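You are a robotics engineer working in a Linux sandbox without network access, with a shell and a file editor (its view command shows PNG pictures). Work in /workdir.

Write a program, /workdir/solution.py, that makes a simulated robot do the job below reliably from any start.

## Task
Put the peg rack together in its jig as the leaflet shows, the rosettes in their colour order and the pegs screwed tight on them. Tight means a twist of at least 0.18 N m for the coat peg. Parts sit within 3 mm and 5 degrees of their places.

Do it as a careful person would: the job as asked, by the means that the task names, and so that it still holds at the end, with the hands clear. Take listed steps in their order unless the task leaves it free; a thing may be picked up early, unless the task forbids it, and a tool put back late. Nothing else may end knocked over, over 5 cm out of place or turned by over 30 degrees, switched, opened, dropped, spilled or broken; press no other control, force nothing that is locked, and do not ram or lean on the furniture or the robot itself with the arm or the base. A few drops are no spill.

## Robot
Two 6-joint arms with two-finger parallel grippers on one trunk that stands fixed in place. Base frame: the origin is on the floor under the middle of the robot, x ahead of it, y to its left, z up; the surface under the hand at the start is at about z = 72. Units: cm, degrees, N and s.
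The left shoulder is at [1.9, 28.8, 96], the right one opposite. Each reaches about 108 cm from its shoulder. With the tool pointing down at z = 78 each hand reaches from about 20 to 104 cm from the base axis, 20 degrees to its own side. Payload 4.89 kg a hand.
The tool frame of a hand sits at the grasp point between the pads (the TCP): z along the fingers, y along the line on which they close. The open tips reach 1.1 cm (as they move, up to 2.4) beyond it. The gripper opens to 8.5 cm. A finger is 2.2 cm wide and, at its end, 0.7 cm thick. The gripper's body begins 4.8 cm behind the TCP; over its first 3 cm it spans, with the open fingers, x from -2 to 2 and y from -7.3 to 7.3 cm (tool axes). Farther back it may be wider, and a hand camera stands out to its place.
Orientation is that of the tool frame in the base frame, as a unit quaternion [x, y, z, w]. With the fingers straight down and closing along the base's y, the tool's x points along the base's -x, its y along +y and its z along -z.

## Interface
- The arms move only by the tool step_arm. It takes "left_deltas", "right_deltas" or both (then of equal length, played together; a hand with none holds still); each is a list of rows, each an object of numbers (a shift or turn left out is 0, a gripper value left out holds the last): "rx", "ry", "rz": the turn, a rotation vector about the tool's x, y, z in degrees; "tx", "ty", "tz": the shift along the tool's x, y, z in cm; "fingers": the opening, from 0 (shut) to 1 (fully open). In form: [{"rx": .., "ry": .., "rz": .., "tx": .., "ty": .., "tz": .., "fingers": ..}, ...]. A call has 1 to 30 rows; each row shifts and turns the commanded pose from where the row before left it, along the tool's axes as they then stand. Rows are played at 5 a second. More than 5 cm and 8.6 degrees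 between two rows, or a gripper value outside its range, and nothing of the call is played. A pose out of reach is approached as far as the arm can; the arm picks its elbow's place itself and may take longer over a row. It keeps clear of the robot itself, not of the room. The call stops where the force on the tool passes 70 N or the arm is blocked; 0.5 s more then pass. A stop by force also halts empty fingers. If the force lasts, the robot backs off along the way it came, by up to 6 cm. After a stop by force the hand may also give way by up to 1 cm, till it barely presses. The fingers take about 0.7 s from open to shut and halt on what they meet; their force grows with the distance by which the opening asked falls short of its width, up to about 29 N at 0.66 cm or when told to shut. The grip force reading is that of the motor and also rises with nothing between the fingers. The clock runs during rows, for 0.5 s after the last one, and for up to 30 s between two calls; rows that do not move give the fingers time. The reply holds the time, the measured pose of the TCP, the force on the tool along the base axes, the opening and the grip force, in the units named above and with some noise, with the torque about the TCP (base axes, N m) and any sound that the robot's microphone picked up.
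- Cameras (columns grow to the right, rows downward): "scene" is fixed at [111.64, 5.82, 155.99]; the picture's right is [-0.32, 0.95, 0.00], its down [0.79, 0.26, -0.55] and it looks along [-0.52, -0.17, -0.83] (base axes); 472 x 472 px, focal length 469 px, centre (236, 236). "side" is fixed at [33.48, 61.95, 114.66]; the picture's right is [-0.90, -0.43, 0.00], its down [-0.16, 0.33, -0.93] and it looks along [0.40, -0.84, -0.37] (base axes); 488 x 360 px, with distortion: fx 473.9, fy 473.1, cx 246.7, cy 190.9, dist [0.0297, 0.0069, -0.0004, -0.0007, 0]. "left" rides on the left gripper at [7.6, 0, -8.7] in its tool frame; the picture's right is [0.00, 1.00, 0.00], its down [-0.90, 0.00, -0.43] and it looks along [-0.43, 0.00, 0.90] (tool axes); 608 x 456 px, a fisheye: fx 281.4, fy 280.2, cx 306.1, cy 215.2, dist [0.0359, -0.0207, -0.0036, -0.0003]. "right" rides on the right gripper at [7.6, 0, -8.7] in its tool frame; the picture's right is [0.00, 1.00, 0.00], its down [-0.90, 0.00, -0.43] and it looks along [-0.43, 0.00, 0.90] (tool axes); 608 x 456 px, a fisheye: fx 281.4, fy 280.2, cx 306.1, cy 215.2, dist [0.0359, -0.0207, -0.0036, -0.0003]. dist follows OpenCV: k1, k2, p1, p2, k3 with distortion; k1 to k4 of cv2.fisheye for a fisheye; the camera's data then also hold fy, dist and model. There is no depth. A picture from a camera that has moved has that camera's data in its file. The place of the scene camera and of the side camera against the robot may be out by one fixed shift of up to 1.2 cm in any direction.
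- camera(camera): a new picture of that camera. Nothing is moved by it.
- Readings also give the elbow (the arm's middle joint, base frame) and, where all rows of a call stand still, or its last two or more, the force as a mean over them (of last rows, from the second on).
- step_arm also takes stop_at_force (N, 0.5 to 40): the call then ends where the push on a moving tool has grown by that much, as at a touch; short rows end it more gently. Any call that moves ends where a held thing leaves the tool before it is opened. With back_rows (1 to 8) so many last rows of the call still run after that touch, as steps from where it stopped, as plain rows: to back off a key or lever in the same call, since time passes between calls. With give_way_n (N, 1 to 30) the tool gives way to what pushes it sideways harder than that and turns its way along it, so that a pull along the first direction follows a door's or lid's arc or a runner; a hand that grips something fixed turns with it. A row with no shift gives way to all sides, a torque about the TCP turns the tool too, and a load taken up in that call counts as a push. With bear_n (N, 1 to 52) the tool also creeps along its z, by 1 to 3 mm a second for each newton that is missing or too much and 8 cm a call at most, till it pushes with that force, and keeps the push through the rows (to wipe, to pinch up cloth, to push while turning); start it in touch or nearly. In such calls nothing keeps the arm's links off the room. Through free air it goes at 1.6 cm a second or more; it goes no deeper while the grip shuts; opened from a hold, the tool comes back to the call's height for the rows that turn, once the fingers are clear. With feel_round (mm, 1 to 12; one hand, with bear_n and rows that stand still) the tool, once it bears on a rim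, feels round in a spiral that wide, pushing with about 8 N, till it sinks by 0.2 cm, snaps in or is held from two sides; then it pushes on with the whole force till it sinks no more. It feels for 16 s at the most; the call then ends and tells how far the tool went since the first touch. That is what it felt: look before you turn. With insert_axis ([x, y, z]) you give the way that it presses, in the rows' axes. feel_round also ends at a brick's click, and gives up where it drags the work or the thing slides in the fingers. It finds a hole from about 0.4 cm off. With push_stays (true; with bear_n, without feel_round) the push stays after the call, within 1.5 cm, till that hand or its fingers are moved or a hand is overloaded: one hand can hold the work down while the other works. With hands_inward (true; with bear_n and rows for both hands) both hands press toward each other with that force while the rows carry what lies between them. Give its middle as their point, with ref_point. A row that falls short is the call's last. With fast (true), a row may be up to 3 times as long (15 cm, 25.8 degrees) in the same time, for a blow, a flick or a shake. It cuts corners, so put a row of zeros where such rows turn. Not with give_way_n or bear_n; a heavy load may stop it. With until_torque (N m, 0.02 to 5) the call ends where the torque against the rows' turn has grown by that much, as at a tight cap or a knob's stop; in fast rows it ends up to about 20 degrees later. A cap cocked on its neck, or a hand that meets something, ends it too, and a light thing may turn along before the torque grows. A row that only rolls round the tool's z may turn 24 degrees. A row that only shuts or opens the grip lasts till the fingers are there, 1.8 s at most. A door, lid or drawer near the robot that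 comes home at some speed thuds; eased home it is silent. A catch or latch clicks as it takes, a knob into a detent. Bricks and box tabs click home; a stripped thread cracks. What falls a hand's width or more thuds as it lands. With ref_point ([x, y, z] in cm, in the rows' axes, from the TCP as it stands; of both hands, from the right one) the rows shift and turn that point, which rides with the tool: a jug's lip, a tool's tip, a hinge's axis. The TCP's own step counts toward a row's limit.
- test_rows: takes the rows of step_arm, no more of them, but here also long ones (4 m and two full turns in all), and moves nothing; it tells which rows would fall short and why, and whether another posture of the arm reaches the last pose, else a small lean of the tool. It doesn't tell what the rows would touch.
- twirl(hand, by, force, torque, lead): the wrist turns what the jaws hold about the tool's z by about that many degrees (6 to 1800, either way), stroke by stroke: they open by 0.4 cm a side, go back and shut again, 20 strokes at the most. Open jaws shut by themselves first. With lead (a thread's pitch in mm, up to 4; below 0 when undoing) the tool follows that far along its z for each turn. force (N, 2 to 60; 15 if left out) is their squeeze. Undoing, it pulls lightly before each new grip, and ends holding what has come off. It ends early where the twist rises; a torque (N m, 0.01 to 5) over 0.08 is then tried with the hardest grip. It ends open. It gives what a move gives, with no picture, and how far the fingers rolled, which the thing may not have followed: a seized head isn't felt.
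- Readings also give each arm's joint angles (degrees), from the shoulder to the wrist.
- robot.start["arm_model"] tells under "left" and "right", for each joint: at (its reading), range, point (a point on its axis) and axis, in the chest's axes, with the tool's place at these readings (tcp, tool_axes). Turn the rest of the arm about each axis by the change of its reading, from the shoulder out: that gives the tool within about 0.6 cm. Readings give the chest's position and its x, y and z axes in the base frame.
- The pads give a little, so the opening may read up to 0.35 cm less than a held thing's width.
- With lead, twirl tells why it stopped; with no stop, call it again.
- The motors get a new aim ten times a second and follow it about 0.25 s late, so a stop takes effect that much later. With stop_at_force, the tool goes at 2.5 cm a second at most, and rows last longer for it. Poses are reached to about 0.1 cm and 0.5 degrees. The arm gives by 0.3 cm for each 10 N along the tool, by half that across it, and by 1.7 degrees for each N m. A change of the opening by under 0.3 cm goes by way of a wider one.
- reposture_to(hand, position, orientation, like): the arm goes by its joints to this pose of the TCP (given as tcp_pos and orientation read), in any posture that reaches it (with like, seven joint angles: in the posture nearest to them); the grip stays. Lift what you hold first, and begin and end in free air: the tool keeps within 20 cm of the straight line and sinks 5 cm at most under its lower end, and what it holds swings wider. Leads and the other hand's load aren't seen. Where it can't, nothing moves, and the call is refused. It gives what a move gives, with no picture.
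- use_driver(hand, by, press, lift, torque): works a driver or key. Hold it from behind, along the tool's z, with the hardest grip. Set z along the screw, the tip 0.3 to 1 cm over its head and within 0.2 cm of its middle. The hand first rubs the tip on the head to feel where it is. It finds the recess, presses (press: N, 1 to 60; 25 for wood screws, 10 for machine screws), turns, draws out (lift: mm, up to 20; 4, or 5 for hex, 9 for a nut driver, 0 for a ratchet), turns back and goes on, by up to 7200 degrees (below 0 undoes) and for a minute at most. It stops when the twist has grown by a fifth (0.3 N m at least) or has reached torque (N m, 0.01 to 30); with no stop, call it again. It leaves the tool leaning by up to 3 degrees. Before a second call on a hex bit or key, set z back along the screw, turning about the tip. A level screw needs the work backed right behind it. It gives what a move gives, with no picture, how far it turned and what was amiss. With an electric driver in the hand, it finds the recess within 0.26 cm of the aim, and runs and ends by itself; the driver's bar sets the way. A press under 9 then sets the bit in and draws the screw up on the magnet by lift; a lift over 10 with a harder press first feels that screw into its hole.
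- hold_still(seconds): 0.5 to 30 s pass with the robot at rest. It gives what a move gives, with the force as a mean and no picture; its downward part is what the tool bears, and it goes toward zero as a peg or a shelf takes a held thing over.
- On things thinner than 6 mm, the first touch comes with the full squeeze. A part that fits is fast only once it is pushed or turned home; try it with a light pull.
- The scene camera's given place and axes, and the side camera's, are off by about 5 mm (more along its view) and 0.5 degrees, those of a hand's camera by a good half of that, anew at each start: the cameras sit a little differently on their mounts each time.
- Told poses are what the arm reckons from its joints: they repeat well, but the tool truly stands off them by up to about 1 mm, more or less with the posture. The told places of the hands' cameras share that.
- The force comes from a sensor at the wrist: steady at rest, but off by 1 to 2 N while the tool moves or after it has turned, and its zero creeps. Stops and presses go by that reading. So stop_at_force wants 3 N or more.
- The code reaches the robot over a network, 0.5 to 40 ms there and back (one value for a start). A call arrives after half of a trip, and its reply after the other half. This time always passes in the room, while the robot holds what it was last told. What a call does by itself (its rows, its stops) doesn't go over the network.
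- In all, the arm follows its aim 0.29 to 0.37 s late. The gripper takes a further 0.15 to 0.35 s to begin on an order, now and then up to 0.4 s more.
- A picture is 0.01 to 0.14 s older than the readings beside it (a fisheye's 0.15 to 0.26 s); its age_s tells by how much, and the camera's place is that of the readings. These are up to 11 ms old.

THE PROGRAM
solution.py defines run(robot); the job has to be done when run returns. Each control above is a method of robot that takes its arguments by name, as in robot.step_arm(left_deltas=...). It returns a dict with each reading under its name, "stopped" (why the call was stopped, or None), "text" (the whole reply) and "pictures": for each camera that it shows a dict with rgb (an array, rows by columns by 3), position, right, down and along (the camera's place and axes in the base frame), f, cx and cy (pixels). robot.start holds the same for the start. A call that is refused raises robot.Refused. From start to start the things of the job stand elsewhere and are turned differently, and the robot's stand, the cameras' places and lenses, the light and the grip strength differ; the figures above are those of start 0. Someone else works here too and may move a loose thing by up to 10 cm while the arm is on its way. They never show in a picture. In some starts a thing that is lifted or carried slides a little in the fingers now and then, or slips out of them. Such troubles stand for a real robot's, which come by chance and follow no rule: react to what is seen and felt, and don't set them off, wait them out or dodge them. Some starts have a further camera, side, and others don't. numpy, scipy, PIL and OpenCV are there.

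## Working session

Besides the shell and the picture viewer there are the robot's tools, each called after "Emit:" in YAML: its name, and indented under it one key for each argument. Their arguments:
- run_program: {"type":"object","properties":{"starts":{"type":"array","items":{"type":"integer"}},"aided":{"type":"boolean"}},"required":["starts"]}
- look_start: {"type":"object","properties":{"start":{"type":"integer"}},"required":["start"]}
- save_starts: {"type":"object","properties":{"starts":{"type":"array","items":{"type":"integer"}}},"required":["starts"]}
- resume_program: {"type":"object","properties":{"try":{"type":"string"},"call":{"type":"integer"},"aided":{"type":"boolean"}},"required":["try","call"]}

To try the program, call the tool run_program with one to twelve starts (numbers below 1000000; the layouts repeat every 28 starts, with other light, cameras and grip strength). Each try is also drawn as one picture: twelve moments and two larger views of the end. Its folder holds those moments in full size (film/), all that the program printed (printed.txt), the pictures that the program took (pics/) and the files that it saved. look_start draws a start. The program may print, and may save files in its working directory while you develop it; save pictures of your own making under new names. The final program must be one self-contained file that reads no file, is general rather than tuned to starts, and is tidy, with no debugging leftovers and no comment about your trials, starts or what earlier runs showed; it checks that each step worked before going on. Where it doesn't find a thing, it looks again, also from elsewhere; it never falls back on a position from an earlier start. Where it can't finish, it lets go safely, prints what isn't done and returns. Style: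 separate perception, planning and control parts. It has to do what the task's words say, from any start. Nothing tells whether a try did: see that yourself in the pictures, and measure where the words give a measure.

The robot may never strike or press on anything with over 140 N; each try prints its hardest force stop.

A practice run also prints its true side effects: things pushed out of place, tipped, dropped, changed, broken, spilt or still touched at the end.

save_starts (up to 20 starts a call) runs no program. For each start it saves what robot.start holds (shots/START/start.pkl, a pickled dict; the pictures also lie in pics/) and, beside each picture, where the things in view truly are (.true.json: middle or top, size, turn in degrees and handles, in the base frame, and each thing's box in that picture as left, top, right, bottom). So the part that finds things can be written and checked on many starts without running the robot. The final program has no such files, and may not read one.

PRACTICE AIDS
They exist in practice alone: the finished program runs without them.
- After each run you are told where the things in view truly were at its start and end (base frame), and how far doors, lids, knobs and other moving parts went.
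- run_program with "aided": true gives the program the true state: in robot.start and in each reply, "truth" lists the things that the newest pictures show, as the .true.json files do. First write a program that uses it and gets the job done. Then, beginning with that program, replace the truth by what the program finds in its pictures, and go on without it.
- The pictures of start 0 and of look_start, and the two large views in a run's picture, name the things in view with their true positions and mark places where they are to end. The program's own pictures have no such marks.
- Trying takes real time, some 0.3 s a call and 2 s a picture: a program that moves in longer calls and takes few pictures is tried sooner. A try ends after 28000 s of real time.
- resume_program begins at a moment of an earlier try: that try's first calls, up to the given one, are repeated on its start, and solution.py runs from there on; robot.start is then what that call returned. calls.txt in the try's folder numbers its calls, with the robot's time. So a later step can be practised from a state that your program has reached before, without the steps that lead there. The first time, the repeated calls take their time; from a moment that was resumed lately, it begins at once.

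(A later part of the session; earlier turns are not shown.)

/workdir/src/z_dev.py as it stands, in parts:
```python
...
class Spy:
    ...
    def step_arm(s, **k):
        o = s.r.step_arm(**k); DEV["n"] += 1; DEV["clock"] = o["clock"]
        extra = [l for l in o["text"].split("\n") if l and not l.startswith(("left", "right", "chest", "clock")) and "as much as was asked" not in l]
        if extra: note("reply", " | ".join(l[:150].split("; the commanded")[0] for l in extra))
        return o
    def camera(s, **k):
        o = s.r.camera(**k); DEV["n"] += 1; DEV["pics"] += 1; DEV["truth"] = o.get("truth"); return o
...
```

```bash
cd /workdir; cat tmp/p1.txt | cut -c1-110 | paste -sd' ' | sed 's/jig/\njig/g; s/  */ /g' | grep -E "NONE|STANDBY"; grep -v "] look" runs/010_start0/printed.txt | cut -c1-190 | sed 's/  */ /g' | head -150
```

```text
jig 0.77 [78.25 7.25 74.7 ] [0. 0. 0.] 1 [78.5 7. ] 4.556782007217407 NONE peg [ 20. -22.6 -2.7 0. 0. 0. ] 
jig 0.71 [82.25 6.75 74.7 ] [0. 0. 0.] 7 [83.5 7. ] 4.665224552154541 NONE peg [ 4.3 -22.8 -1.8 0. 0. 0. ] shelf 4.5 left True [ 10 4 6 -19 -19 -89] [ 4 4 6 -19 -19 -89] 2.3 
jig 0.71 [73.25 2.75 74.7 ] [0. 0. 0.] 9 [73.5 2. ] 4.745816469192505 peg 6.8 right False [-12 -37 0 10 -10 90] [ -7 -24 3 18 68 -26] 4.7 NONE peg [ 18.3 -24.1 -2.7 0. 0. 0. ] 
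[0 p0 0s] jig 0.74 [73.75 -8.75 74.7 ] [0. 0. 0.]
[15 p10 32s] calibrate (([ 0.61, -0.08, 0.01, -0.11, -0.07, 0.13]), ([73.49, -8.03, 74.7 , 0. , 0. , -0.03]), 0.58) (([-0.21, -0.22, 0.11, -0.18, 0.19, -0.04]), ([73.56, -8.14, 74.7 
[18 p10 40s] height -0.01
[19 p10 41s] calibrate (([ 0. , -0.01, 0.01, -0. , -0. , -0. ]), ([73.49, -8.03, 74.69, 0. , 0. , -0.03]), 0.58) (([-0. , -0.01, 0.01, -0.02, 0. , 0. ]), ([73.56, -8.14, 74.69
[19 p10 41s] find shelf 0.38 [ 9.88 0.03 -1.8 0. 0. 0.18]
[19 p10 41s] leaflet 0.56 [17.99 4.45 -1.97 -0.15 22. 0.79]
[19 p10 41s] find bracket 0.45 [-12.04 -0.05 1.8 ] 0.0
[19 p10 41s] find bracket 0.42 [-12.06 9.03 1.8 ] 0.0
[19 p10 41s] find bracket 0.39 [-12. -9. 1.8] 0.0
[19 p10 41s] find peg 0.54 [-11.85 -31.53 1. ] 0.0
[19 p10 41s] find peg 0.48 [-16.88 -23.6 0.1 ] 0.0
[19 p10 41s] find peg 0.44 [ 8.59 -25.53 1. ] 0.0
[19 p10 41s] find peg 0.43 [ 1.37 -28.64 1. ] 0.0
[19 p10 41s] find red rosette 0.67 [ 0.96 27.07 -0.4 ] 0.0
[19 p10 41s] find yellow rosette 0.63 [-11.05 27.07 -0.4 ] 0.0
[19 p10 41s] find green rosette 0.69 [ 6.98 27.07 -0.4 ] 0.0
[19 p10 41s] find green rosette 0.26 [ 11.37 -45.5 -0.9 ] 65.84
[19 p10 41s] find blue rosette 0.69 [-5.06 27.08 -0.4 ] 0.0
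[22 p11 76s] sheet 0.57 [ 0.17 0.09 0.07 -0.03 -0. 0.07]
[22 p11 76s] order 0.3 0.0 ('red', 'yellow', 'green', 'blue')
[22 p11 76s] ==== transfer blue rosette 1.49 right True [-5.06 27.08 1.65 -0. 0. -0. ] [ -2.8 -13.5 2.45 -0. -0. -0. ]
[25 p12 83s] relook blue rosette 0.74 [-0.06 0.06 -0. 0. -0. -0. ] | true-believed [ 0.02 -0. 0.01] tilt 0
[28 p12 88s] gripped blue rosette 3.6 [-0.01 0. -0.01 0.11 -0.11 0.3 ]
[32 p14 95s] held blue rosette 0.34 [-0.06 0.06 0.06 0.26 0.3 -0.02] | true-believed [0.04 0.02 0.05] tilt 2
[34 p14 98s] seat touch True 1.6
[35 p14 107s] reply the right tool went since the first touch: [-0.08, -0.18, -0.12] | stopped in row 3 (right hand): it sank and bears again, or is held from two sides
[35 p14 107s] seat felt [-0.09 -0.14 -0.21 0.49 -0.3 -0.09]
[38 p16 109s] placed blue rosette 0.4 [-0.07 -0.11 0.04 0.1 -0.3 0. ] | true-believed [ 0.05 -0.01 -0.03] tilt 0
[40 p16 112s] ==== transfer green rosette 0.93 left True [ 6.98 27.07 1.65 -0. 0. -14.8 ] [-2.8 -5.5 2.45 0. -0. 0. ]
[43 p17 119s] relook green rosette 0.69 [ 0.01 -0. 0. 0. 0. 0. ] | true-believed [-0.01 0.01 0.01] tilt 0
[46 p17 124s] gripped green rosette 3.47 [ 0.02 0.01 -0.07 0.18 -0.37 0.11]
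[50 p19 129s] held green rosette 0.44 [ 0.11 0.01 -0.04 -0.22 -0.67 0. ] | true-believed [-0.02 -0.02 -0.01] tilt 1
[52 p19 133s] seat touch True 0.14
[55 p21 135s] placed green rosette 0.52 [ 0.01 -0.07 0.14 -0.3 0.04 -0.02] | true-believed [ 0.06 0.04 -0.13] tilt 0
[57 p21 138s] ==== transfer yellow rosette 0.44 left True [-11.05 27.07 1.65 -0. 0. -1.24] [-2.8 5.5 2.45 -0. -0. -0. ]
[61 p22 146s] relook yellow rosette 0.61 [-0.01 0.03 -0. 0. 0. 0. ] | true-believed [0.01 0.01 0.01] tilt 0
[64 p22 151s] gripped yellow rosette 3.6 [-0.07 -0.03 -0.04 0. 0.23 -0.01]
[68 p24 157s] held yellow rosette 0.42 [-0.04 0.03 0.02 0.18 -0.35 0.01] | true-believed [ 0.04 -0.01 0.02] tilt 1
[70 p24 160s] seat touch True 1.76
[71 p24 163s] reply the left tool went since the first touch: [-0.01, 0.03, -1.75] | stopped in row 3 (left hand): it sank and bears again, or is held from two sides
[71 p24 163s] seat felt [ 0.03 -0.01 -0.04 -0.17 0.01 0.02]
[74 p26 166s] placed yellow rosette 0.52 [ 0.08 -0.01 0.08 0.29 -1.6 -0.06] | true-believed [ 0.01 -0.01 -0.07] tilt 0
[76 p26 168s] ==== transfer red rosette 0.06 left True [ 0.96 27.07 1.65 -0. 0. 0.15] [-2.8 13.5 2.45 -0. -0. -0. ]
[80 p27 177s] relook red rosette 0.61 [0.03 0. 0. 0. 0. 0. ] | true-believed [0.01 0.01 0.01] tilt 0
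[83 p27 182s] gripped red rosette 3.6 [ 0.01 -0.01 0.02 0.11 0. -0.13]
[87 p29 185s] held red rosette 0.42 [ 0.02 0.01 -0.09 -0.08 -0.33 0. ] | true-believed [0.04 0. 0.05] tilt 0
[89 p29 189s] seat touch True 0.1
[92 p31 192s] placed red rosette 0.46 [ 0.04 -0.02 0.15 0.05 -0.5 -0.02] | true-believed [ 0.04 0. -0.14] tilt 0
[94 p31 195s] ==== transfer peg 1.23 right True [-16.88 -23.6 2.95 -0. -0. -1.65] [-2.8 13.5 6.45 -0. -0. -0. ]
[97 p32 201s] relook peg 0.41 [ 0.18 0.11 -0. 0. 0. -0. ] | true-believed [0.06 0.08 0.01] tilt 0
[100 p32 206s] gripped peg 2.75 [-0.07 -0. -0.03 -0.23 0.12 0.26]
[104 p34 212s] held peg 0.37 [ 0.1 -0.02 0.06 0.11 -0.62 0.01] | true-believed [-0.03 0.01 -0.04] tilt 1
[106 p34 215s] seat touch True -0.03
[121 p34 265s] reply stopped in row 9 (right hand): the torque grew by the amount asked
[121 p34 265s] binds in stroke 4 6.4
[131 p34 276s] twists [0. 0.29 0.35] 0.25
A peg is screwed on with 0.25 N m.
[133 p35 278s] ==== transfer peg 0.92 right True [ 1.37 -28.64 3.85 -0. -0. -0.14] [-2.8 5.5 6.45 -0. -0. -0. ]
[137 p36 286s] relook peg 0.36 [0.03 0.13 0. 0. 0. 0. ] | true-believed [0.01 0.12 0.01] tilt 0
[140 p36 291s] gripped peg 2.75 [-0.02 -0.03 -0.02 0.23 0.34 -0.11]
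[144 p38 296s] held peg 0.35 [ 0.06 -0. 0.02 -0.39 -0.28 0.01] | true-believed [0. 0.01 0.01] tilt 1
[146 p38 300s] seat touch True -0.03
[161 p38 348s] reply stopped in row 9 (right hand): the torque grew by the amount asked
[161 p38 348s] binds in stroke 4 6.3
[173 p38 361s] twists [0. 0.14 0.21 0.28 0.29] 0.19
[183 p38 373s] twists [0. 0.29 0.33] 0.23
A peg is screwed on with 0.23 N m.
[185 p39 374s] ==== transfer peg 0.51 right True [ 8.59 -25.53 3.85 -0. -0. 32.36] [-2.8 -5.5 6.45 -0. -0. -0. ]
[189 p40 383s] relook peg 0.37 [-0.04 0.13 0. 0. -0. -0. ] | true-believed [-0.02 0.11 0.01] tilt 0
[192 p40 388s] gripped peg 2.75 [ 0.01 -0. 0.04 -0.22 -0.06 0.35]
[196 p42 392s] held peg 0.25 [-0.02 -0.02 0. 0.28 -0.04 -0.01] | true-believed [ 0.09 -0.05 0.05] tilt 1
[198 p42 396s] seat touch True -0.05
[213 p42 442s] reply stopped in row 10 (right hand): the torque grew by the amount asked
[213 p42 442s] binds in stroke 4 9.8
[228 p42 460s] twists [0. 0.18 0.29 0.24 0.26 0.22 0.26 0.28] 0.25
A peg is screwed on with 0.25 N m.
[230 p43 461s] ==== transfer peg 0.23 right True [-11.85 -31.53 3.85 -0. -0. -0.74] [ -2.8 -13.5 6.45 -0. -0. -0. ]
[234 p44 471s] relook peg 0.49 [-0.01 0.08 0. 0. 0. -0. ] | true-believed [0.03 0.11 0.01] tilt 0
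[237 p44 476s] gripped peg 2.75 [ 0.04 0.05 -0.03 0.12 0.23 -0.17]
[241 p46 480s] held peg 0.32 [ 0.06 0. 0.05 0.27 -0.49 0.01] | true-believed [ 0.08 -0.11 -0.01] tilt 0
[243 p46 483s] seat touch True 0.51
[244 p46 488s] reply the right tool went since the first touch: [-0.12, 0.03, 0.0] | stopped in row 3 (right hand): it sank and bears again, or is held from two sides
[244 p46 488s] seat felt [-0.09 0.05 -0.03 -0.15 -0.95 -0.18]
[259 p46 535s] reply stopped in row 10 (right hand): the torque grew by the amount asked
[259 p46 535s] binds in stroke 4 12.9
[269 p46 546s] twists [0. 0.23 0.32] 0.23
A peg is screwed on with 0.23 N m.
[271 p47 548s] ==== transfer bracket 0.72 left True [-12.07 8.23 4.6 0. -0. -90.08] [ 2.05 18. 5. -0. -0. -0. ]
[274 p48 554s] relook bracket 0.54 [-0. -0. 0. 0. 0. 1.08] | true-believed [0.03 0.05 0.01] tilt 0
[277 p48 558s] gripped bracket 0.88 [-0.02 0.04 0.02 0. -0.16 -0.36]
[281 p50 564s] held bracket 0.35 [ 0.06 -0.02 0.03 -0.07 0.24 0.65] | true-believed [-0.11 0.05 0. ] tilt 0
[281 p50 564s] held bracket 0.47 [ 0.32 -0.03 0.9 -0.19 -1.06 0.5 ] | true-believed [-0.11 0.05 0. ] tilt 0
[284 p52 566s] held bracket 0.36 [-0.02 -0. -0. 0.16 0.06 -0.08] | true-believed [0.19 0.02 0.89] tilt 2
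[284 p52 566s] held bracket 0.45 [-0.1 -0. 0.05 0.11 2.57 -0.07] | true-believed [0.19 0.02 0.89] tilt 2
[286 p52 570s] seat touch True 0.46
[287 p52 576s] reply the left tool went since the first touch: [-0.27, -0.1, -1.41] | stopped in row 3 (left hand): it sank and bears again, or is held from two sides
[287 p52 576s] seat felt [-0.24 -0.06 -0.95 0.07 -0.1 -0.16]
[291 p54 578s] held bracket 0.38 [-0.03 -0.02 -0.03 -0.16 0.02 0.22] | true-believed [0.16 0.1 0.99] tilt 0
[293 p54 582s] seat touch True 0.45
[294 p54 588s] reply the left tool went since the first touch: [-0.26, 0.0, -1.39] | stopped in row 3 (left hand): it sank and bears again, or is held from two sides
[294 p54 588s] seat felt [-0.22 -0.15 -0.95 -1.13 -0.31 -0.48]
[298 p56 590s] held bracket 0.44 [-0.01 0.01 -0.01 -0.15 0.04 0.1 ] | true-believed [0.06 0.15 1.02] tilt 1
[300 p56 594s] seat touch True 0.44
[301 p56 597s] reply the left tool went since the first touch: [-0.21, -0.06, -1.39] | stopped in row 3 (left hand): it sank and bears again, or is held from two sides
[301 p56 597s] seat felt [-0.15 -0.11 -0.94 -0.53 -0.38 0.12]
Trouble: the bracket does not go into its place.
[302 p56 598s] trouble the bracket does not go into its place
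[312 p59 618s] find bracket 0.42 [-12.09 8.91 1.8 ] 0.0
[312 p59 618s] ==== transfer bracket 0.72 left True [-12.08 8.11 4.6 0. -0. -89.53] [ 2.05 18. 5. -0. -0. -0. ]
[316 p60 628s] relook bracket 0.54 [-0.03 0.05 -0. -0. 0. 0.08] | true-believed [ 0.06 -0.03 0.01] tilt 0
[319 p60 633s] gripped bracket 0.88 [ 0.04 -0.01 -0.04 -0.24 0.4 -0.12]
[323 p62 639s] held bracket 0.34 [-0.04 0. 0.02 0.1 -0.33 0.35] | true-believed [ 0.06 0.12 -0.1 ] tilt 1
[325 p62 642s] seat touch True 1.32
[326 p62 646s] reply the left tool went since the first touch: [-0.07, -0.01, -1.2] | stopped in row 3 (left hand): it sank and bears again, or is held from two sides
[326 p62 646s] seat felt [-0.12 -0.05 0.02 -0.1 0.02 0.08]
[329 p64 649s] placed bracket 0.46 [-0.08 -0.04 0.03 0.11 -0.52 0.47] | true-believed [-0.07 0.03 -0.02] tilt 0
[329 p64 649s] ==== transfer bracket 0.77 right True [-12.04 -0.85 4.6 0. -0. -90.01] [ 2.05 -0. 5. -0. -0. -0. ]
[332 p65 657s] relook bracket 0.49 [-0.01 0.04 -0. 0. -0. -0.33] | true-believed [0.01 0.13 0.01] tilt 0
[335 p65 662s] gripped bracket 0.88 [ 0. 0.01 -0.04 0.16 0.32 -0.27]
[339 p67 667s] held bracket 0.38 [ 0.1 -0.04 0.06 0.88 0.07 -0.02] | true-believed [-0.16 -0. 0. ] tilt 1
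[341 p67 670s] seat touch True 1.29
[342 p67 673s] reply the right tool went since the first touch: [-0.01, -0.11, -1.26] | stopped in row 3 (right hand): it sank and bears again, or is held from two sides
[342 p67 673s] seat felt [-0.1 -0.11 0.02 0.03 0.87 0.04]
[345 p69 676s] placed bracket 0.49 [-0.06 -0.15 0.01 -0.81 0.06 -0.63] | true-believed [-0.02 0.08 0. ] tilt 0
[345 p69 676s] ==== transfer bracket 0.7 right True [-11.99 -9.8 4.6 0. -0. -89.78] [ 2.05 -18. 5. -0. -0. -0. ]
[349 p70 687s] relook bracket 0.5 [-0.11 -0.04 0. 0. -0. -0.39] | true-believed [-0.03 0.08 0.01] tilt 0
[352 p70 691s] gripped bracket 0.91 [-0.03 -0.02 -0.02 -0. -0.16 0.21]
[356 p72 697s] held bracket 0.46 [ 0.1 -0.07 0.02 0.95 0.24 -0.01] | true-believed [-0.07 -0.13 -0.01] tilt 0
[356 p72 697s] held bracket 0.56 [ 0.17 -0.06 -0.02 0.95 -0.71 -0.03] | true-believed [-0.07 -0.13 -0.01] tilt 0
[358 p72 700s] seat touch True 1.26
[359 p72 718s] reply the right tool went since the first touch: [-0.19, -0.02, -0.08]
[359 p72 718s] seat felt [-0.21 -0.07 -0.05 -0.5 -0.47 -0.84]
[362 p74 721s] placed bracket 0.47 [-0.11 0.02 0.11 -0.58 -0.26 -0.75] | true-believed [-0.05 -0.07 -0.1 ] tilt 0
[362 p74 721s] ==== transfer shelf 2.08 right True [ 9.88 -2.57 5.8 -0. -0. -89.82] [ 4.2 -2.6 6.2 -0. -0. -90. ]
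[365 p75 726s] relook shelf 0.39 [ 0.44 -0. 0. 0. 0. -0.2 ] | true-believed [-0.2 -0.04 0.01] tilt 0
[368 p75 731s] gripped shelf 0.91 [ 0.02 -0.3 0.11 1.38 -0.08 0.04]
[372 p77 734s] held shelf 0.38 [-0.07 -0.01 -0.14 0.13 0.04 0.07] | true-believed [-0.05 -0.07 0.18] tilt 0
[374 p77 737s] seat touch True 1.23
[375 p77 740s] reply the right tool went since the first touch: [-0.03, -0.01, -1.22] | stopped in row 3 (right hand): it sank and bears again, or is held from two sides
[375 p77 740s] seat felt [-0.08 -0.02 0.01 0.45 0.38 0.15]
[378 p79 742s] placed shelf 0.45 [-0.09 -0.06 0.06 -0.33 0.26 0. ] | true-believed [-0.06 0.02 -0.05] tilt 0
[379 p79 746s] end
The rack is assembled.
cpu 69 clock 745.9 pics 79
```

```bash
cd /workdir && cat > lg.sh <<'E'
#!/bin/bash
# lg.sh run pattern
grep -E "${2:-.}" runs/$1/printed.txt | grep -v "] look" | sed 's/  */ /g; s/\[ /[/g; s/ \]/]/g; s/reply the [a-z]* tool went since the first touch/went/; s/| stopped in row 3 ([a-z]* hand): it sank and bears again, or is held from two sides/sank/; s/true-believed/tb/; s/reply stopped in row \([0-9]*\) ([a-z]* hand): the torque grew by the amount asked/TQ\1/; s/-0\. /0 /g; s/ 0\. / 0 /g' | cut -c1-${3:-170}
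E
chmod +x lg.sh; ./lg.sh 010_start12 "peg|twist|binds|rouble|torque" | head -90
```

```text
[19 p10 42s] find peg 0.52 [8.9 -31.29 1.] 0.0
[19 p10 42s] find peg 0.5 [-18.56 -34.54 -1.65] 79.69
[19 p10 42s] find peg 0.42 [-16.46 -1.7 0.1] 0.0
[19 p10 42s] find peg 0.41 [-12.15 -21.78 1.] 0.0
[93 p31 186s] ==== transfer peg 0.57 left True [-16.46 -1.7 2.95 0 0. 0.95] [-2.8 13.5 6.45 0 0 -0.]
[96 p32 194s] relook peg 0.39 [0.23 -0.08 0 0 0 0.] | tb [0.03 -0.09 0.03] tilt 0
[99 p32 199s] gripped peg 2.76 [-0.05 0 -0.02 0.34 0.23 -0.06]
[103 p34 204s] held peg 0.21 [-0.02 0.03 0.02 -0.52 -0.13 -0.01] | tb [0.05 0.05 0.03] tilt 1
[123 p34 262s] TQ2
[123 p34 262s] binds in stroke 5 158.2
[139 p34 280s] twists [0. 0.21 0.23 0.24 0.18 0.24 0.13 0.19 0.16] 0.14
[155 p34 297s] twists [0. 0.17 0.19 0.16 0.22 0.11 0.15 0.08 0.05] 0.11
[171 p34 316s] twists [0. 0.18 0.11 0.18 0.11 0.1 0.1 0.11 0.1] 0.18
[187 p34 333s] twists [0. 0.2 0.24 0.12 0.18 0.12 0.18 0.15 0.15] 0.16
A peg is screwed on with 0.18 N m.
[189 p35 334s] ==== transfer peg 0.8 right True [-12.15 -21.78 3.85 0 0 0.92] [-2.8 5.5 6.45 0 0 -0.]
[192 p36 340s] relook peg 0.43 [0.03 0.13 0 0 0 -0.] | tb [0.01 -0.01 0.03] tilt 0
[195 p36 346s] gripped peg 2.76 [-0.02 -0.01 -0.09 -0.23 -0.12 -0.2]
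[199 p38 350s] held peg 0.35 [0.06 0.02 0.17 -0.03 -0.39 0.] | tb [-0.02 0.05 -0.04] tilt 1
[216 p38 404s] TQ8
[216 p38 404s] binds in stroke 4 -0.6
[232 p38 421s] twists [0. 0.16 0.19 0.14 0.21 0.15 0.18 0.14 0.19] 0.14
[248 p38 438s] twists [0. 0.2 0.16 0.22 0.17 0.22 0.2 0.22 0.18] 0.13
[264 p38 455s] twists [0. 0.19 0.16 0.16 0.2 0.16 0.22 0.14 0.19] 0.14
[280 p38 473s] twists [0. 0.22 0.15 0.19 0.22 0.19 0.21 0.17 0.22] 0.17
A peg is screwed on with 0.17 N m.
[282 p39 475s] ==== transfer peg 0.58 right True [8.9 -31.29 3.85 0 0 2.24] [-2.8 -5.5 6.45 0 0 -0.]
[286 p40 486s] relook peg 0.5 [-0.02 0.01 0 0. 0 -0.] | tb [-0.04 -0.02 0.03] tilt 0
[289 p40 491s] gripped peg 2.76 [-0.02 -0.01 -0.05 0.12 -0.11 0.12]
[293 p42 495s] held peg 0.33 [0.1 0.03 0.1 0.14 -0.38 0.] | tb [-0.04 0.04 -0.05] tilt 1
[310 p42 548s] TQ9
[310 p42 548s] binds in stroke 4 7.3
[326 p42 566s] twists [0. 0.11 0.18 0.17 0.14 0.2 0.11 0.17 0.14] 0.12
[342 p42 583s] twists [0. 0.16 0.2 0.17 0.24 0.13 0.19 0.13 0.16] 0.12
[358 p42 600s] twists [0. 0.2 0.21 0.23 0.21 0.23 0.11 0.23 0.16] 0.14
[374 p42 618s] twists [0. 0.2 0.16 0.2 0.1 0.23 0.16 0.17 0.16] 0.13
A peg is screwed on with 0.14 N m.
[376 p43 620s] ==== transfer peg 8.72 right False [-19.13 -36.45 -0.33 6.2 -8.33 73.19] [-7.06 -30. 3.19 0 70. -0.]
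[380 p44 648s] relook peg 0.51 [0.18 0.25 -0.11 2.84 -0.55 -0.48] | tb [-0.08 -0.04 0.18] tilt 82
[383 p44 654s] gripped peg 2.76 [0 -0.09 -0.24 0.4 -0.29 -0.34]
[387 p46 659s] held peg 0.31 [0.09 0.04 0.15 0.03 0.61 -0.] | tb [-0.06 -0.02 0.11] tilt 0
[393 p47 667s] ==== transfer peg 0.15 right True [-7.95 -30. 3.85 0 0 -5.09] [-2.8 -13.5 6.45 0 0 -0.]
[396 p48 672s] relook peg 0.41 [0.03 0.02 0 0. 0 0.] | tb [0.01 -0.09 0.03] tilt 0
[399 p48 676s] gripped peg 2.76 [-0.01 -0.07 -0.02 -0.23 -0.1 -0.35]
[403 p50 681s] held peg 0.26 [-0.03 0.1 0.06 -0.56 -0.79 -0.] | tb [0.01 -0.1 0.03] tilt 0
[421 p50 738s] TQ10
[421 p50 738s] binds in stroke 4 10.4
[437 p50 756s] twists [0. 0.09 0.15 0.19 0.19 0.2 0.18 0.14 0.18] 0.16
[453 p50 773s] twists [0. 0.16 0.18 0.18 0.16 0.22 0.16 0.21 0.17] 0.13
[469 p50 791s] twists [0. 0.19 0.25 0.12 0.25 0.17 0.2 0.21 0.2] 0.15
[485 p50 809s] twists [0. 0.16 0.23 0.17 0.17 0.16 0.16 0.2 0.16] 0.12
A peg is screwed on with 0.16 N m.
Not done: peg, peg, peg, peg.
```

```bash
cd /workdir && ./lg.sh 010_start3 "transfer|peg|twist|binds|rouble|torque|gone" | head -70
```

```text
[19 p10 42s] find peg 0.57 [7.58 -37.97 0.1] 0.0
[19 p10 42s] find peg 0.55 [0.82 -32.88 0.1] 0.0
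[19 p10 42s] find peg 0.42 [7.03 -28.87 1.] 0.0
[19 p10 42s] find peg 0.33 [-9.8 -20.29 1.] 0.0
[22 p11 77s] ==== transfer blue rosette 5.27 left False [-4.98 27.02 1.65 0 0 1.07] [1.5 -3. 2.45 0 0 0.]
[38 p15 103s] ==== transfer blue rosette 0.56 right True [1.61 -3.01 2.45 0 0 0.] [-2.8 -13.5 2.45 0 0 0.]
[55 p20 128s] ==== transfer green rosette 0.93 left True [7.04 27.02 1.65 0 0 -14.87] [-2.8 -5.5 2.45 0 0 0.]
[73 p25 158s] ==== transfer yellow rosette 0.44 left True [-10.94 26.99 1.65 0 0 -0.89] [-2.8 5.5 2.45 0 0 0.]
[92 p30 192s] ==== transfer red rosette 0.06 left True [1.05 27.01 1.65 0 0 1.01] [-2.8 13.5 2.45 0 0 0.]
[110 p35 219s] ==== transfer peg 3.08 left True [-9.8 -20.29 3.85 0 0 -0.82] [-2.8 13.5 6.45 0 0 0.]
[113 p36 227s] relook peg 0.39 [0.1 0.01 0 0 0. 0.] | tb [0.03 0.03 -0.07] tilt 0
[116 p36 233s] gripped peg 2.75 [0.03 0 0.03 0 -0.11 0.05]
[120 p38 237s] held peg 0.29 [-0.04 -0.03 0.05 -0.24 -0.29 -0.] | tb [0.01 0 -0.06] tilt 1
[137 p38 292s] TQ9
[137 p38 292s] binds in stroke 4 -5.3
[149 p38 305s] twists [0. 0.15 0.18 0.34 0.35] 0.24
A peg is screwed on with 0.24 N m.
[151 p39 307s] gone? bracket 0.21 [-11.99 -0.01 1.8]
[151 p39 307s] ==== transfer peg 2.16 right True [7.03 -28.87 3.85 0 0 0.78] [-2.8 5.5 6.45 0 0 0.]
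[154 p40 314s] relook peg 0.37 [0.04 0.04 0 0. 0 -0.] | tb [0.01 0.03 -0.07] tilt 0
[157 p40 320s] gripped peg 2.75 [-0.04 0.05 -0.05 -0.11 -0.12 -0.46]
[161 p42 325s] held peg 0.35 [0.07 -0.02 0.03 0.3 0.01 0.] | tb [-0.04 -0.02 -0.05] tilt 1
[167 p42 341s] TQ8
[167 p42 341s] binds in stroke 0 -6.5
[183 p42 359s] twists [0. 0.04 0.02 0.03 0.04 0.05 0.07 0.07 0.07] 0.03
[186 p42 367s] TQ7
[186 p42 367s] binds in stroke 0 -18.8
[202 p42 384s] twists [0. 0.03 0.04 0.05 0.06 0.06 0.07 0.07 0.1] 0.04
[205 p42 392s] TQ7
[205 p42 392s] binds in stroke 0 -14.4
[221 p42 410s] twists [0. 0.03 0.03 0.05 0.07 0.07 0.07 0.1 0.08] 0.02
[224 p42 417s] TQ8
[224 p42 417s] binds in stroke 0 -3.7
[240 p42 435s] twists [0. 0.02 0.03 0.05 0.03 0.05 0.07 0.07 0.07] 0.02
[243 p42 443s] TQ7
[243 p42 443s] binds in stroke 0 -23.6
A peg is screwed on with 0.04 N m.
[245 p43 445s] ==== transfer peg 0.54 right True [0.82 -32.88 2.95 0 0. 0.38] [-2.8 -5.5 6.45 0 0 0.]
[249 p44 453s] relook peg 0.45 [0.01 -0.14 0 0. 0 0.] | tb [0.02 -0.07 -0.07] tilt 0
[252 p44 457s] gripped peg 2.75 [-0.04 0.02 0 -0.11 -0.11 0.14]
[256 p46 462s] held peg 0.31 [0.03 0.08 0.1 0.17 -0.28 -0.01] | tb [-0.01 0.09 -0.11] tilt 0
[262 p46 490s] TQ7
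[262 p46 490s] binds in stroke 0 -34.4
[278 p46 508s] twists [0. 0.04 0.05 0.04 0.06 0.06 0.05 0.08 0.08] 0.03
[281 p46 516s] TQ8
[281 p46 516s] binds in stroke 0 -15.3
[297 p46 534s] twists [0. 0.04 0.07 0.07 0.07 0.07 0.08 0.08 0.1] 0.0
[300 p46 542s] TQ8
[300 p46 542s] binds in stroke 0 -1.5
[316 p46 560s] twists [0. 0.04 0.05 0.05 0.07 0.07 0.1 0.08 0.1] 0.01
[319 p46 568s] TQ7
[319 p46 568s] binds in stroke 0 -30.3
[335 p46 587s] twists [0. 0.01 0.01 0.04 0.04 0.04 0.04 0.02 0.07] 0.03
[338 p46 595s] TQ7
[338 p46 595s] binds in stroke 0 -16.2
A peg is screwed on with 0.03 N m.
[340 p47 596s] ==== transfer peg 0.38 right True [7.58 -37.97 2.95 0 0. -0.38] [-2.8 -13.5 6.45 0 0 0.]
[344 p48 604s] relook peg 0.62 [0.03 0.07 0 0 0 -0.] | tb [-0.04 0.03 -0.07] tilt 0
[347 p48 610s] gripped peg 2.75 [-0.03 0.07 -0.04 -0.46 -0.11 0.06]
[351 p50 614s] held peg 0.24 [0.02 0.03 0.12 0.56 -0.07 -0.] | tb [-0.12 -0.11 -0.12] tilt 2
[356 p50 625s] TQ9
[356 p50 625s] binds in stroke 0 16.5
[372 p50 643s] twists [0. -0.01 0.01 0.01 0.02 0.04 0.02 0.04 0.05] 0.01
[375 p50 651s] TQ9
[375 p50 651s] binds in stroke 0 23.2
[391 p50 669s] twists [0. -0.01 0.01 0 0.02 0.01 0.03 0.04 0.05] -0.0
[394 p50 678s] TQ8
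[394 p50 678s] binds in stroke 0 -6.1
[410 p50 696s] twists [0. 0.01 -0.01 0.02 0.01 0.04 0.04 0.04 0.04] -0.01
[413 p50 704s] TQ8
```

```bash
cd /workdir && ./lg.sh 010_start3 "." | awk -F'[][ ]' '$2>=413 || $2==""' | head -24; echo ------; ./lg.sh 010_start22 "transfer|peg|twist|binds|rouble|torque|gone|seat" | sed -n '14,75p'; head -c 600 runs/010_start12/calls.txt; sed -n 125,130p runs/010_start12/calls.txt | cut -c1-300
```

```text
A peg is screwed on with 0.24 N m.
A peg is screwed on with 0.04 N m.
A peg is screwed on with 0.03 N m.
[413 p50 704s] TQ8
[413 p50 704s] binds in stroke 0 6.3
[429 p50 722s] twists [0. 0.01 0.01 0.02 0.02 0.02 0.03 0.06 0.05] -0.01
[432 p50 730s] TQ8
[432 p50 730s] binds in stroke 0 4.9
A peg is screwed on with 0.01 N m.
[434 p51 732s] ==== transfer bracket 0.72 left True [-11.97 8.24 4.6 0 0 -90.35] [2.05 18. 5. 0 0 0.]
[437 p52 737s] relook bracket 0.47 [0 -0.05 0 0 0 -0.22] | tb [-0.11 0.01 -0.07] tilt 0
[440 p52 742s] gripped bracket 0.92 [0.01 0.04 0 0.24 -0.24 -0.1]
[444 p54 748s] held bracket 0.29 [-0.04 -0.09 0 0.11 -0.08 -0.2] | tb [0.01 -0.05 -0.11] tilt 0
[446 p54 752s] seat touch True 0.64
[447 p54 756s] went: [0.05, 0.06, -1.01] sank
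[447 p54 756s] seat felt [0.1 0.09 -0.38 0.01 0.15 0.22]
[451 p56 758s] held bracket 0.28 [-0.01 0 -0.01 -0.3 0.02 0.14] | tb [-0.1 0.09 -0.04] tilt 1
[453 p56 762s] seat touch True 0.74
[454 p56 768s] went: [-0.39, -0.1, -1.01] sank
[454 p56 768s] seat felt [-0.3 -0.03 -0.4 -0.04 -0.52 -0.49]
[458 p58 771s] held bracket 0.29 [0.03 -0.02 0.02 -0.18 0.09 0.06] | tb [-0.16 0.02 -0.08] tilt 1
[460 p58 775s] seat touch False -0.43
Trouble: the bracket does not go into its place.
[461 p58 776s] trouble the bracket does not go into its place
------
[94 p31 190s] ==== transfer peg 1.17 right True [-12.64 -22.39 3.85 0 0 -1.67] [-2.8 13.5 6.45 0 0 0.]
[97 p32 196s] relook peg 0.39 [0.03 0.13 0 0. 0 0.] | tb [0.01 0.06 -0.01] tilt 0
[100 p32 201s] gripped peg 2.75 [0.04 -0.02 -0.1 -0.11 0.12 0.02]
[104 p34 207s] held peg 0.25 [-0.05 -0.05 0.05 0.37 -0.26 -0.01] | tb [0.06 0.1 -0.09] tilt 1
[106 p34 210s] seat touch True 0.06
[109 p34 218s] TQ8
[109 p34 218s] binds in stroke 0 1.8
[125 p34 235s] twists [0. 0.06 0.05 0.07 0.06 0.06 0.07 0.09 0.1] 0.03
[128 p34 244s] TQ9
[128 p34 244s] binds in stroke 0 18.8
[144 p34 261s] twists [0. 0.02 0.02 0.02 0.02 0.04 0.05 0.07 0.05] 0.03
[147 p34 270s] TQ9
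[147 p34 270s] binds in stroke 0 14.3
[163 p34 287s] twists [0. 0.03 0.04 0.06 0.06 0.07 0.08 0.1 0.1] 0.02
[166 p34 294s] TQ8
[166 p34 294s] binds in stroke 0 -6.1
[182 p34 313s] twists [0. 0.02 0.03 0.04 0.04 0.04 0.06 0.05 0.07] 0.02
[185 p34 320s] TQ8
[185 p34 320s] binds in stroke 0 6.6
A peg is screwed on with 0.03 N m.
[187 p35 322s] ==== transfer peg 0.89 right True [15.68 -18.75 2.95 0 0 1.01] [-2.8 5.5 6.45 0 0 0.]
[191 p36 330s] relook peg 0.52 [0.26 0.09 0 0 0 -0.] | tb [-0.01 0.12 -0.01] tilt 0
[194 p36 335s] gripped peg 2.75 [-0.07 -0.02 -0.01 0.34 0 -0.22]
[198 p38 341s] held peg 0.32 [0.03 -0.02 0.06 -0.48 -0.02 -0.] | tb [-0.09 0.18 -0.01] tilt 1
[200 p38 344s] seat touch True 0.84
[201 p38 354s] seat felt [-0.48 -0.1 0.12 -0.2 0.21 0.65]
[204 p38 360s] TQ3
[204 p38 360s] binds in stroke 0 -110.4
[220 p38 380s] twists [0. 0.1 0.1 0.07 0.08 0.08 0.08 0.06 0.05] 0.02
[223 p38 386s] TQ6
[223 p38 386s] binds in stroke 0 -52.2
[239 p38 404s] twists [0. 0.05 0.07 0.04 0.07 0.07 0.05 0.11 0.11] 0.04
[242 p38 412s] TQ8
[242 p38 412s] binds in stroke 0 -9.7
[258 p38 430s] twists [0. 0.05 0.06 0.07 0.06 0.07 0.1 0.09 0.08] 0.01
[261 p38 439s] TQ8
[261 p38 439s] binds in stroke 0 -11.9
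[277 p38 457s] twists [0. 0.04 0.06 0.07 0.07 0.08 0.1 0.08 0.08] 0.01
[280 p38 465s] TQ8
[280 p38 465s] binds in stroke 0 -3.2
A peg is screwed on with 0.04 N m.
[282 p39 467s] ==== transfer peg 0.46 right True [-10.08 -27.88 3.85 0 0 0.15] [-2.8 -5.5 6.45 0 0 0.]
[286 p40 475s] relook peg 0.38 [0.15 0.04 0 0 0 -0.] | tb [0.04 0.15 -0.01] tilt 0
[289 p40 480s] gripped peg 2.75 [0.01 -0.03 0 0.23 -0.11 -0.36]
[293 p42 484s] held peg 0.34 [0.02 0.02 0.09 0.07 0.18 -0.] | tb [-0.02 0.16 -0.] tilt 1
[295 p42 487s] seat touch True 0.21
[298 p42 495s] TQ9
[298 p42 495s] binds in stroke 0 8.3
Trouble: the peg is no longer on its stud.
[300 p42 498s] trouble the peg is no longer on its stud
[309 p45 511s] find peg 0.38 [0.78 -6.05 2.55] 85.67
[309 p45 511s] ==== transfer peg 0.5 right True [2.14 -30.59 3.85 0 0 -1.23] [-2.8 -5.5 6.45 0 0 0.]
[312 p46 520s] relook peg 0.41 [0.09 0.16 0 0. 0 -0.] | tb [0.03 0.16 -0.01] tilt 0
[315 p46 525s] gripped peg 2.75 [0.08 -0.06 -0.01 0.34 0.11 0.03]
[319 p48 530s] held peg 0.32 [-0.06 0.02 0.05 -0.53 0.08 -0.] | tb [0.05 0.16 -0.03] tilt 1
[321 p48 532s] seat touch True 1.86
[322 p48 545s] seat felt [0.04 0.24 1.15 -0.15 -0.26 0.31]
[326 p50 548s] held peg 0.14 [0.02 0 0.13 0.01 -0.14 0.] | tb [0.56 0.16 0.15] tilt 23
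[326 p50 548s] held peg 0.17 [-0.04 -0.01 0.18 0.03 -9.23 0.] | tb [0.56 0.16 0.15] tilt 23
[326 p50 548s] held peg 0.19 [-0.01 -0.01 0.14 0.07 -13.52 0.] | tb [0.56 0.16 0.15] tilt 23
Trouble: the peg does not show in the fingers as it should.
[326 p50 548s] trouble the peg does not show in the fingers as it should
1 20.6 s step_arm
2 20.7 s camera
3 20.7 s camera
4 23.8 s step_arm
5 23.9 s camera
6 23.9 s camera
7 27.0 s step_arm
8 27.1 s camera
9 27.1 s camera
10 30.2 s step_arm
11 30.2 s camera
12 30.3 s camera
13 33.4 s step_arm
14 33.4 s camera
15 33.5 s camera
16 36.0 s step_arm
17 37.6 s step_arm
18 40.3 s step_arm
19 41.8 s step_arm
20 74.4 s step_arm
21 76.5 s step_arm
22 76.5 s camera
23 79.1 s step_arm
24 81.7 s step_arm
25 81.7 s camera
26 83.0 s step_arm
27 85.0 s step_arm
28 87.1 s step_arm
29 88.4 s step_arm
30 92.8 s step_arm
31 92.8 s camera
32 92.9 s camera
33 94.2 s step_arm
34 97.1 s 125 265.8 s step_arm
126 266.7 s step_arm
127 267.7 s step_arm
128 268.8 s step_arm
129 269.8 s step_arm
130 270.9 s step_arm
```

```bash
cd /workdir && cat > solution.py <<'E'
import numpy as np
def run(robot):
    H='right'
    def go(rows,**k): return robot.step_arm(**{H+'_deltas':rows},**k)
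    o=go([{}]); tcp=np.array(o[H+'_tcp_pos'])
    def yaw():
        T=robot.camera(camera='left')['truth']
        t=min((t for t in T if t['name']=='coat peg'),key=lambda t:np.linalg.norm(np.array(t['centre'])[:2]-tcp[:2]))
        return {k:v for k,v in t.items() if k in('turn','turn_deg','yaw','centre')} or t
    def mz(n=3): return round(float(np.mean([go([{}])[H+'_moment'][2] for _ in range(n)])),3)
    print(tcp,o[H+'_gripper_force'],o[H+'_grip_width'],o[H+'_joint angles'],yaw(),list(robot.start)[:40])
    go([{'rz':24}]*6); print('144',mz(),yaw())
    tot=144
    for i in range(14):
        o=go([{'rz':2}]*2); tot+=4
        print(tot,o[H+'_joint angles'][-1],o[H+'_moment'],o[H+'_contact_force'],mz(2),yaw())
    go([{'fingers':.5}]); print('open',mz(4))
    for speed,n in ((2,10),(8,4),(24,2)):
        go([{'rz':-speed*n/3}]*3+[{},{'fingers':0}]); z=mz(3)
        o=go([{'rz':speed}]*n); print('speed',speed,z,o[H+'_moment'],mz(2),yaw())
        go([{'fingers':.5}]); print('open',mz(3))
    for tq in (.18,.22,.3):
        o=robot.twirl(hand=H,by=60,force=60,torque=tq,lead=1)
        print(tq,[l for l in o['text'].split('\n') if not l.startswith(('left','right','chest'))],yaw())
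E
```

```text
(no output)
```

Emit:
resume_program:
  try: "010_start12"
  call: 215
  aided: true

```text
start 12: the program ran to its end; ended at 527 s after 110 calls; force stops 0; side effects: none; picture: runs/011_start12/film.png
truly, at the start (base frame, cm): red rosette middle [64.5, 29.0, 74.3], turned -90.0 degrees; yellow rosette middle [52.5, 29.0, 74.3], turned -90.0 degrees; green rosette middle [70.5, 29.0, 74.3], turned -90.0 degrees; blue rosette middle [58.5, 29.0, 74.3], turned -90.0 degrees; shelf bracket middle [51.5, 11.0, 76.5], turned -90.0 degrees; shelf bracket middle [51.5, 2.0, 76.5], turned -90.0 degrees; shelf bracket middle [51.5, -7.0, 76.5], turned -90.0 degrees; rack shelf middle [73.3, 2.0, 77.1], turned -90.0 degrees; coat peg middle [44.9, -32.6, 73.2], turned 0.0 degrees; coat peg middle [51.4, -19.8, 75.7], turned -100.0 degrees; coat peg middle [47.1, 0.2, 74.8], turned 81.0 degrees; coat peg middle [72.4, -29.3, 75.7], turned -154.0 degrees; rack back middle [63.5, 2.0, 74.7], turned -90.0 degrees; rack jig middle [61.5, 2.0, 73.3], turned -90.0 degrees; sanding block middle [75.0, 41.5, 73.5], turned -2.0 degrees; small scrubbing brush middle [74.5, 49.3, 73.7], turned 2.0 degrees
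truly, at the end (base frame, cm): red rosette middle [60.7, 15.5, 75.1], turned 91.0 degrees; yellow rosette middle [60.8, 7.5, 75.1], turned -92.0 degrees; green rosette middle [60.8, -3.5, 75.1], turned -91.0 degrees; blue rosette middle [60.8, -11.5, 75.1], turned -92.0 degrees; shelf bracket middle [51.5, 11.0, 76.5], turned -90.0 degrees; shelf bracket middle [51.5, 2.0, 76.5], turned -90.0 degrees; shelf bracket middle [51.5, -7.0, 76.5], turned -90.0 degrees; rack shelf middle [73.3, 2.0, 77.1], turned -90.0 degrees; coat peg middle [44.9, -32.6, 73.2], turned 0.0 degrees; coat peg middle [60.7, 7.5, 78.3], turned -117.0 degrees; coat peg middle [60.8, 15.5, 78.3], turned 59.0 degrees; coat peg middle [72.4, -29.3, 75.7], turned -154.0 degrees; rack back middle [63.5, 2.0, 74.7], turned -90.0 degrees; rack jig middle [61.5, 2.0, 73.3], turned -90.0 degrees; rack leaflet middle [85.0, 8.0, 86.2], turned -90.0 degrees; sanding block middle [75.0, 41.5, 73.5], turned -2.0 degrees
pper_force', 'left_joint angles', 'left_elbow', 'right_tcp_pos', 'right_orientation', 'right_contact_force', 'right_mean force', 'right_moment', 'right_grip_width', 'right_gripper_force', 'right_joint angles', 'right_elbow', "right joints allow a turn about the tool's z of", 'chest position', 'chest axes', 'truth', 'pictures', 'arm_model']
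144 -0.053 {'centre': [60.7, 7.5, 78.3], 'yaw': -84.0}
148 -12.4 [-0.01, -0.77, 0.01] [-8.2, -1.9, 4.2] -0.01 {'centre': [60.8, 7.5, 78.3], 'yaw': -87.0}
152 -8.3 [-0.14, -0.9, 0.03] [-7.2, 0.3, 4.1] 0.0 {'centre': [60.7, 7.5, 78.3], 'yaw': -91.0}
156 -4.3 [-0.14, -0.88, 0.04] [-7.1, 0.3, 3.9] 0.01 {'centre': [60.7, 7.5, 78.3], 'yaw': -95.0}
160 -0.5 [-0.1, -0.94, 0.05] [-7.7, 0.0, 4.9] 0.005 {'centre': [60.7, 7.5, 78.3], 'yaw': -99.0}
164 3.7 [-0.18, -0.97, 0.07] [-7.6, 0.7, 4.7] 0.005 {'centre': [60.7, 7.5, 78.3], 'yaw': -103.0}
168 7.7 [-0.18, -1.01, 0.12] [-7.9, 0.9, 4.7] 0.025 {'centre': [60.7, 7.5, 78.3], 'yaw': -107.0}
172 11.5 [-0.17, -1.17, 0.16] [-9.0, 0.4, 5.2] 0.035 {'centre': [60.7, 7.5, 78.3], 'yaw': -111.0}
176 15.5 [-0.19, -1.05, 0.18] [-8.2, 0.8, 5.9] 0.065 {'centre': [60.7, 7.5, 78.3], 'yaw': -113.0}
180 19.6 [-0.2, -1.15, 0.11] [-8.6, 0.7, 6.5] 0.04 {'centre': [60.7, 7.5, 78.3], 'yaw': -113.0}
184 23.7 [-0.15, -1.26, 0.1] [-9.1, 0.4, 7.2] 0.02 {'centre': [60.7, 7.5, 78.3], 'yaw': -114.0}
188 27.2 [-0.14, -1.24, 0.11] [-8.7, 0.4, 7.2] 0.04 {'centre': [60.7, 7.5, 78.3], 'yaw': -114.0}
192 31.4 [-0.22, -1.3, 0.18] [-10.4, 0.8, 7.1] 0.045 {'centre': [60.7, 7.5, 78.3], 'yaw': -114.0}
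196 35.5 [-0.2, -1.34, 0.17] [-10.1, 0.7, 7.5] 0.06 {'centre': [60.7, 7.5, 78.3], 'yaw': -115.0}
200 39.5 [-0.14, -1.37, 0.11] [-10.5, 0.2, 8.1] 0.03 {'centre': [60.7, 7.5, 78.3], 'yaw': -115.0}
open -0.048
speed 2 -0.033 [-0.13, -1.39, 0.12] 0.03 {'centre': [60.7, 7.5, 78.3], 'yaw': -116.0}
open -0.077
speed 8 -0.033 [-0.22, -1.42, 0.11] 0.035 {'centre': [60.7, 7.5, 78.3], 'yaw': -116.0}
open -0.06
speed 24 -0.047 [-0.14, -1.27, 0.13] 0.02 {'centre': [60.7, 7.5, 78.3], 'yaw': -117.0}
open -0.07
0.18 ['clock: 505.0', 'fingers rolled: 0.0', 'strokes: 2', 'stopped: the twist at the wrist rose to the torque asked for'] {'centre': [60.7, 7.5, 78.3], 'yaw': -116.0}
0.22 ['clock: 518.8', 'fingers rolled: 0.0', 'strokes: 2', 'stopped: the twist at the wrist rose to the torque asked for'] {'centre': [60.7, 7.5, 78.3], 'yaw': -116.0}
0.3 ['clock: 527.3', 'fingers rolled: 60.0', 'strokes: 1'] {'centre': [60.7, 7.5, 78.3], 'yaw': -117.0}
```

```bash
cd /workdir && head -c 300 runs/011_start12/printed.txt; ls runs/011_start12/film runs/011_start12/pics | head -30
```

```text
[60.76  7.52 81.04] 24.0 2.76 [31.7, 44.2, 0.0, 78.6, 122.8, 90.1, -160.0] {'centre': [60.7, 7.5, 78.3], 'yaw': 60.0} ['stopped', 'text', 'clock', 'left_tcp_pos', 'left_orientation', 'left_contact_force', 'left_mean force', 'left_moment', 'left_grip_width', 'left_gripper_force', 'left_joint angles',runs/011_start12/film:
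00_0s.png
01_33s.png
02_87s.png
03_106s.png
04_135s.png
05_160s.png
06_205s.png
07_246s.png
08_306s.png
09_361s.png
10_450s.png
11_527s.png

runs/011_start12/pics:
250_left.json
250_left.png
256_left.json
256_left.png
260_left.json
260_left.png
264_left.json
264_left.png
268_left.json
268_left.png
272_left.json
272_left.png
276_left.json
276_left.png
280_left.json
```

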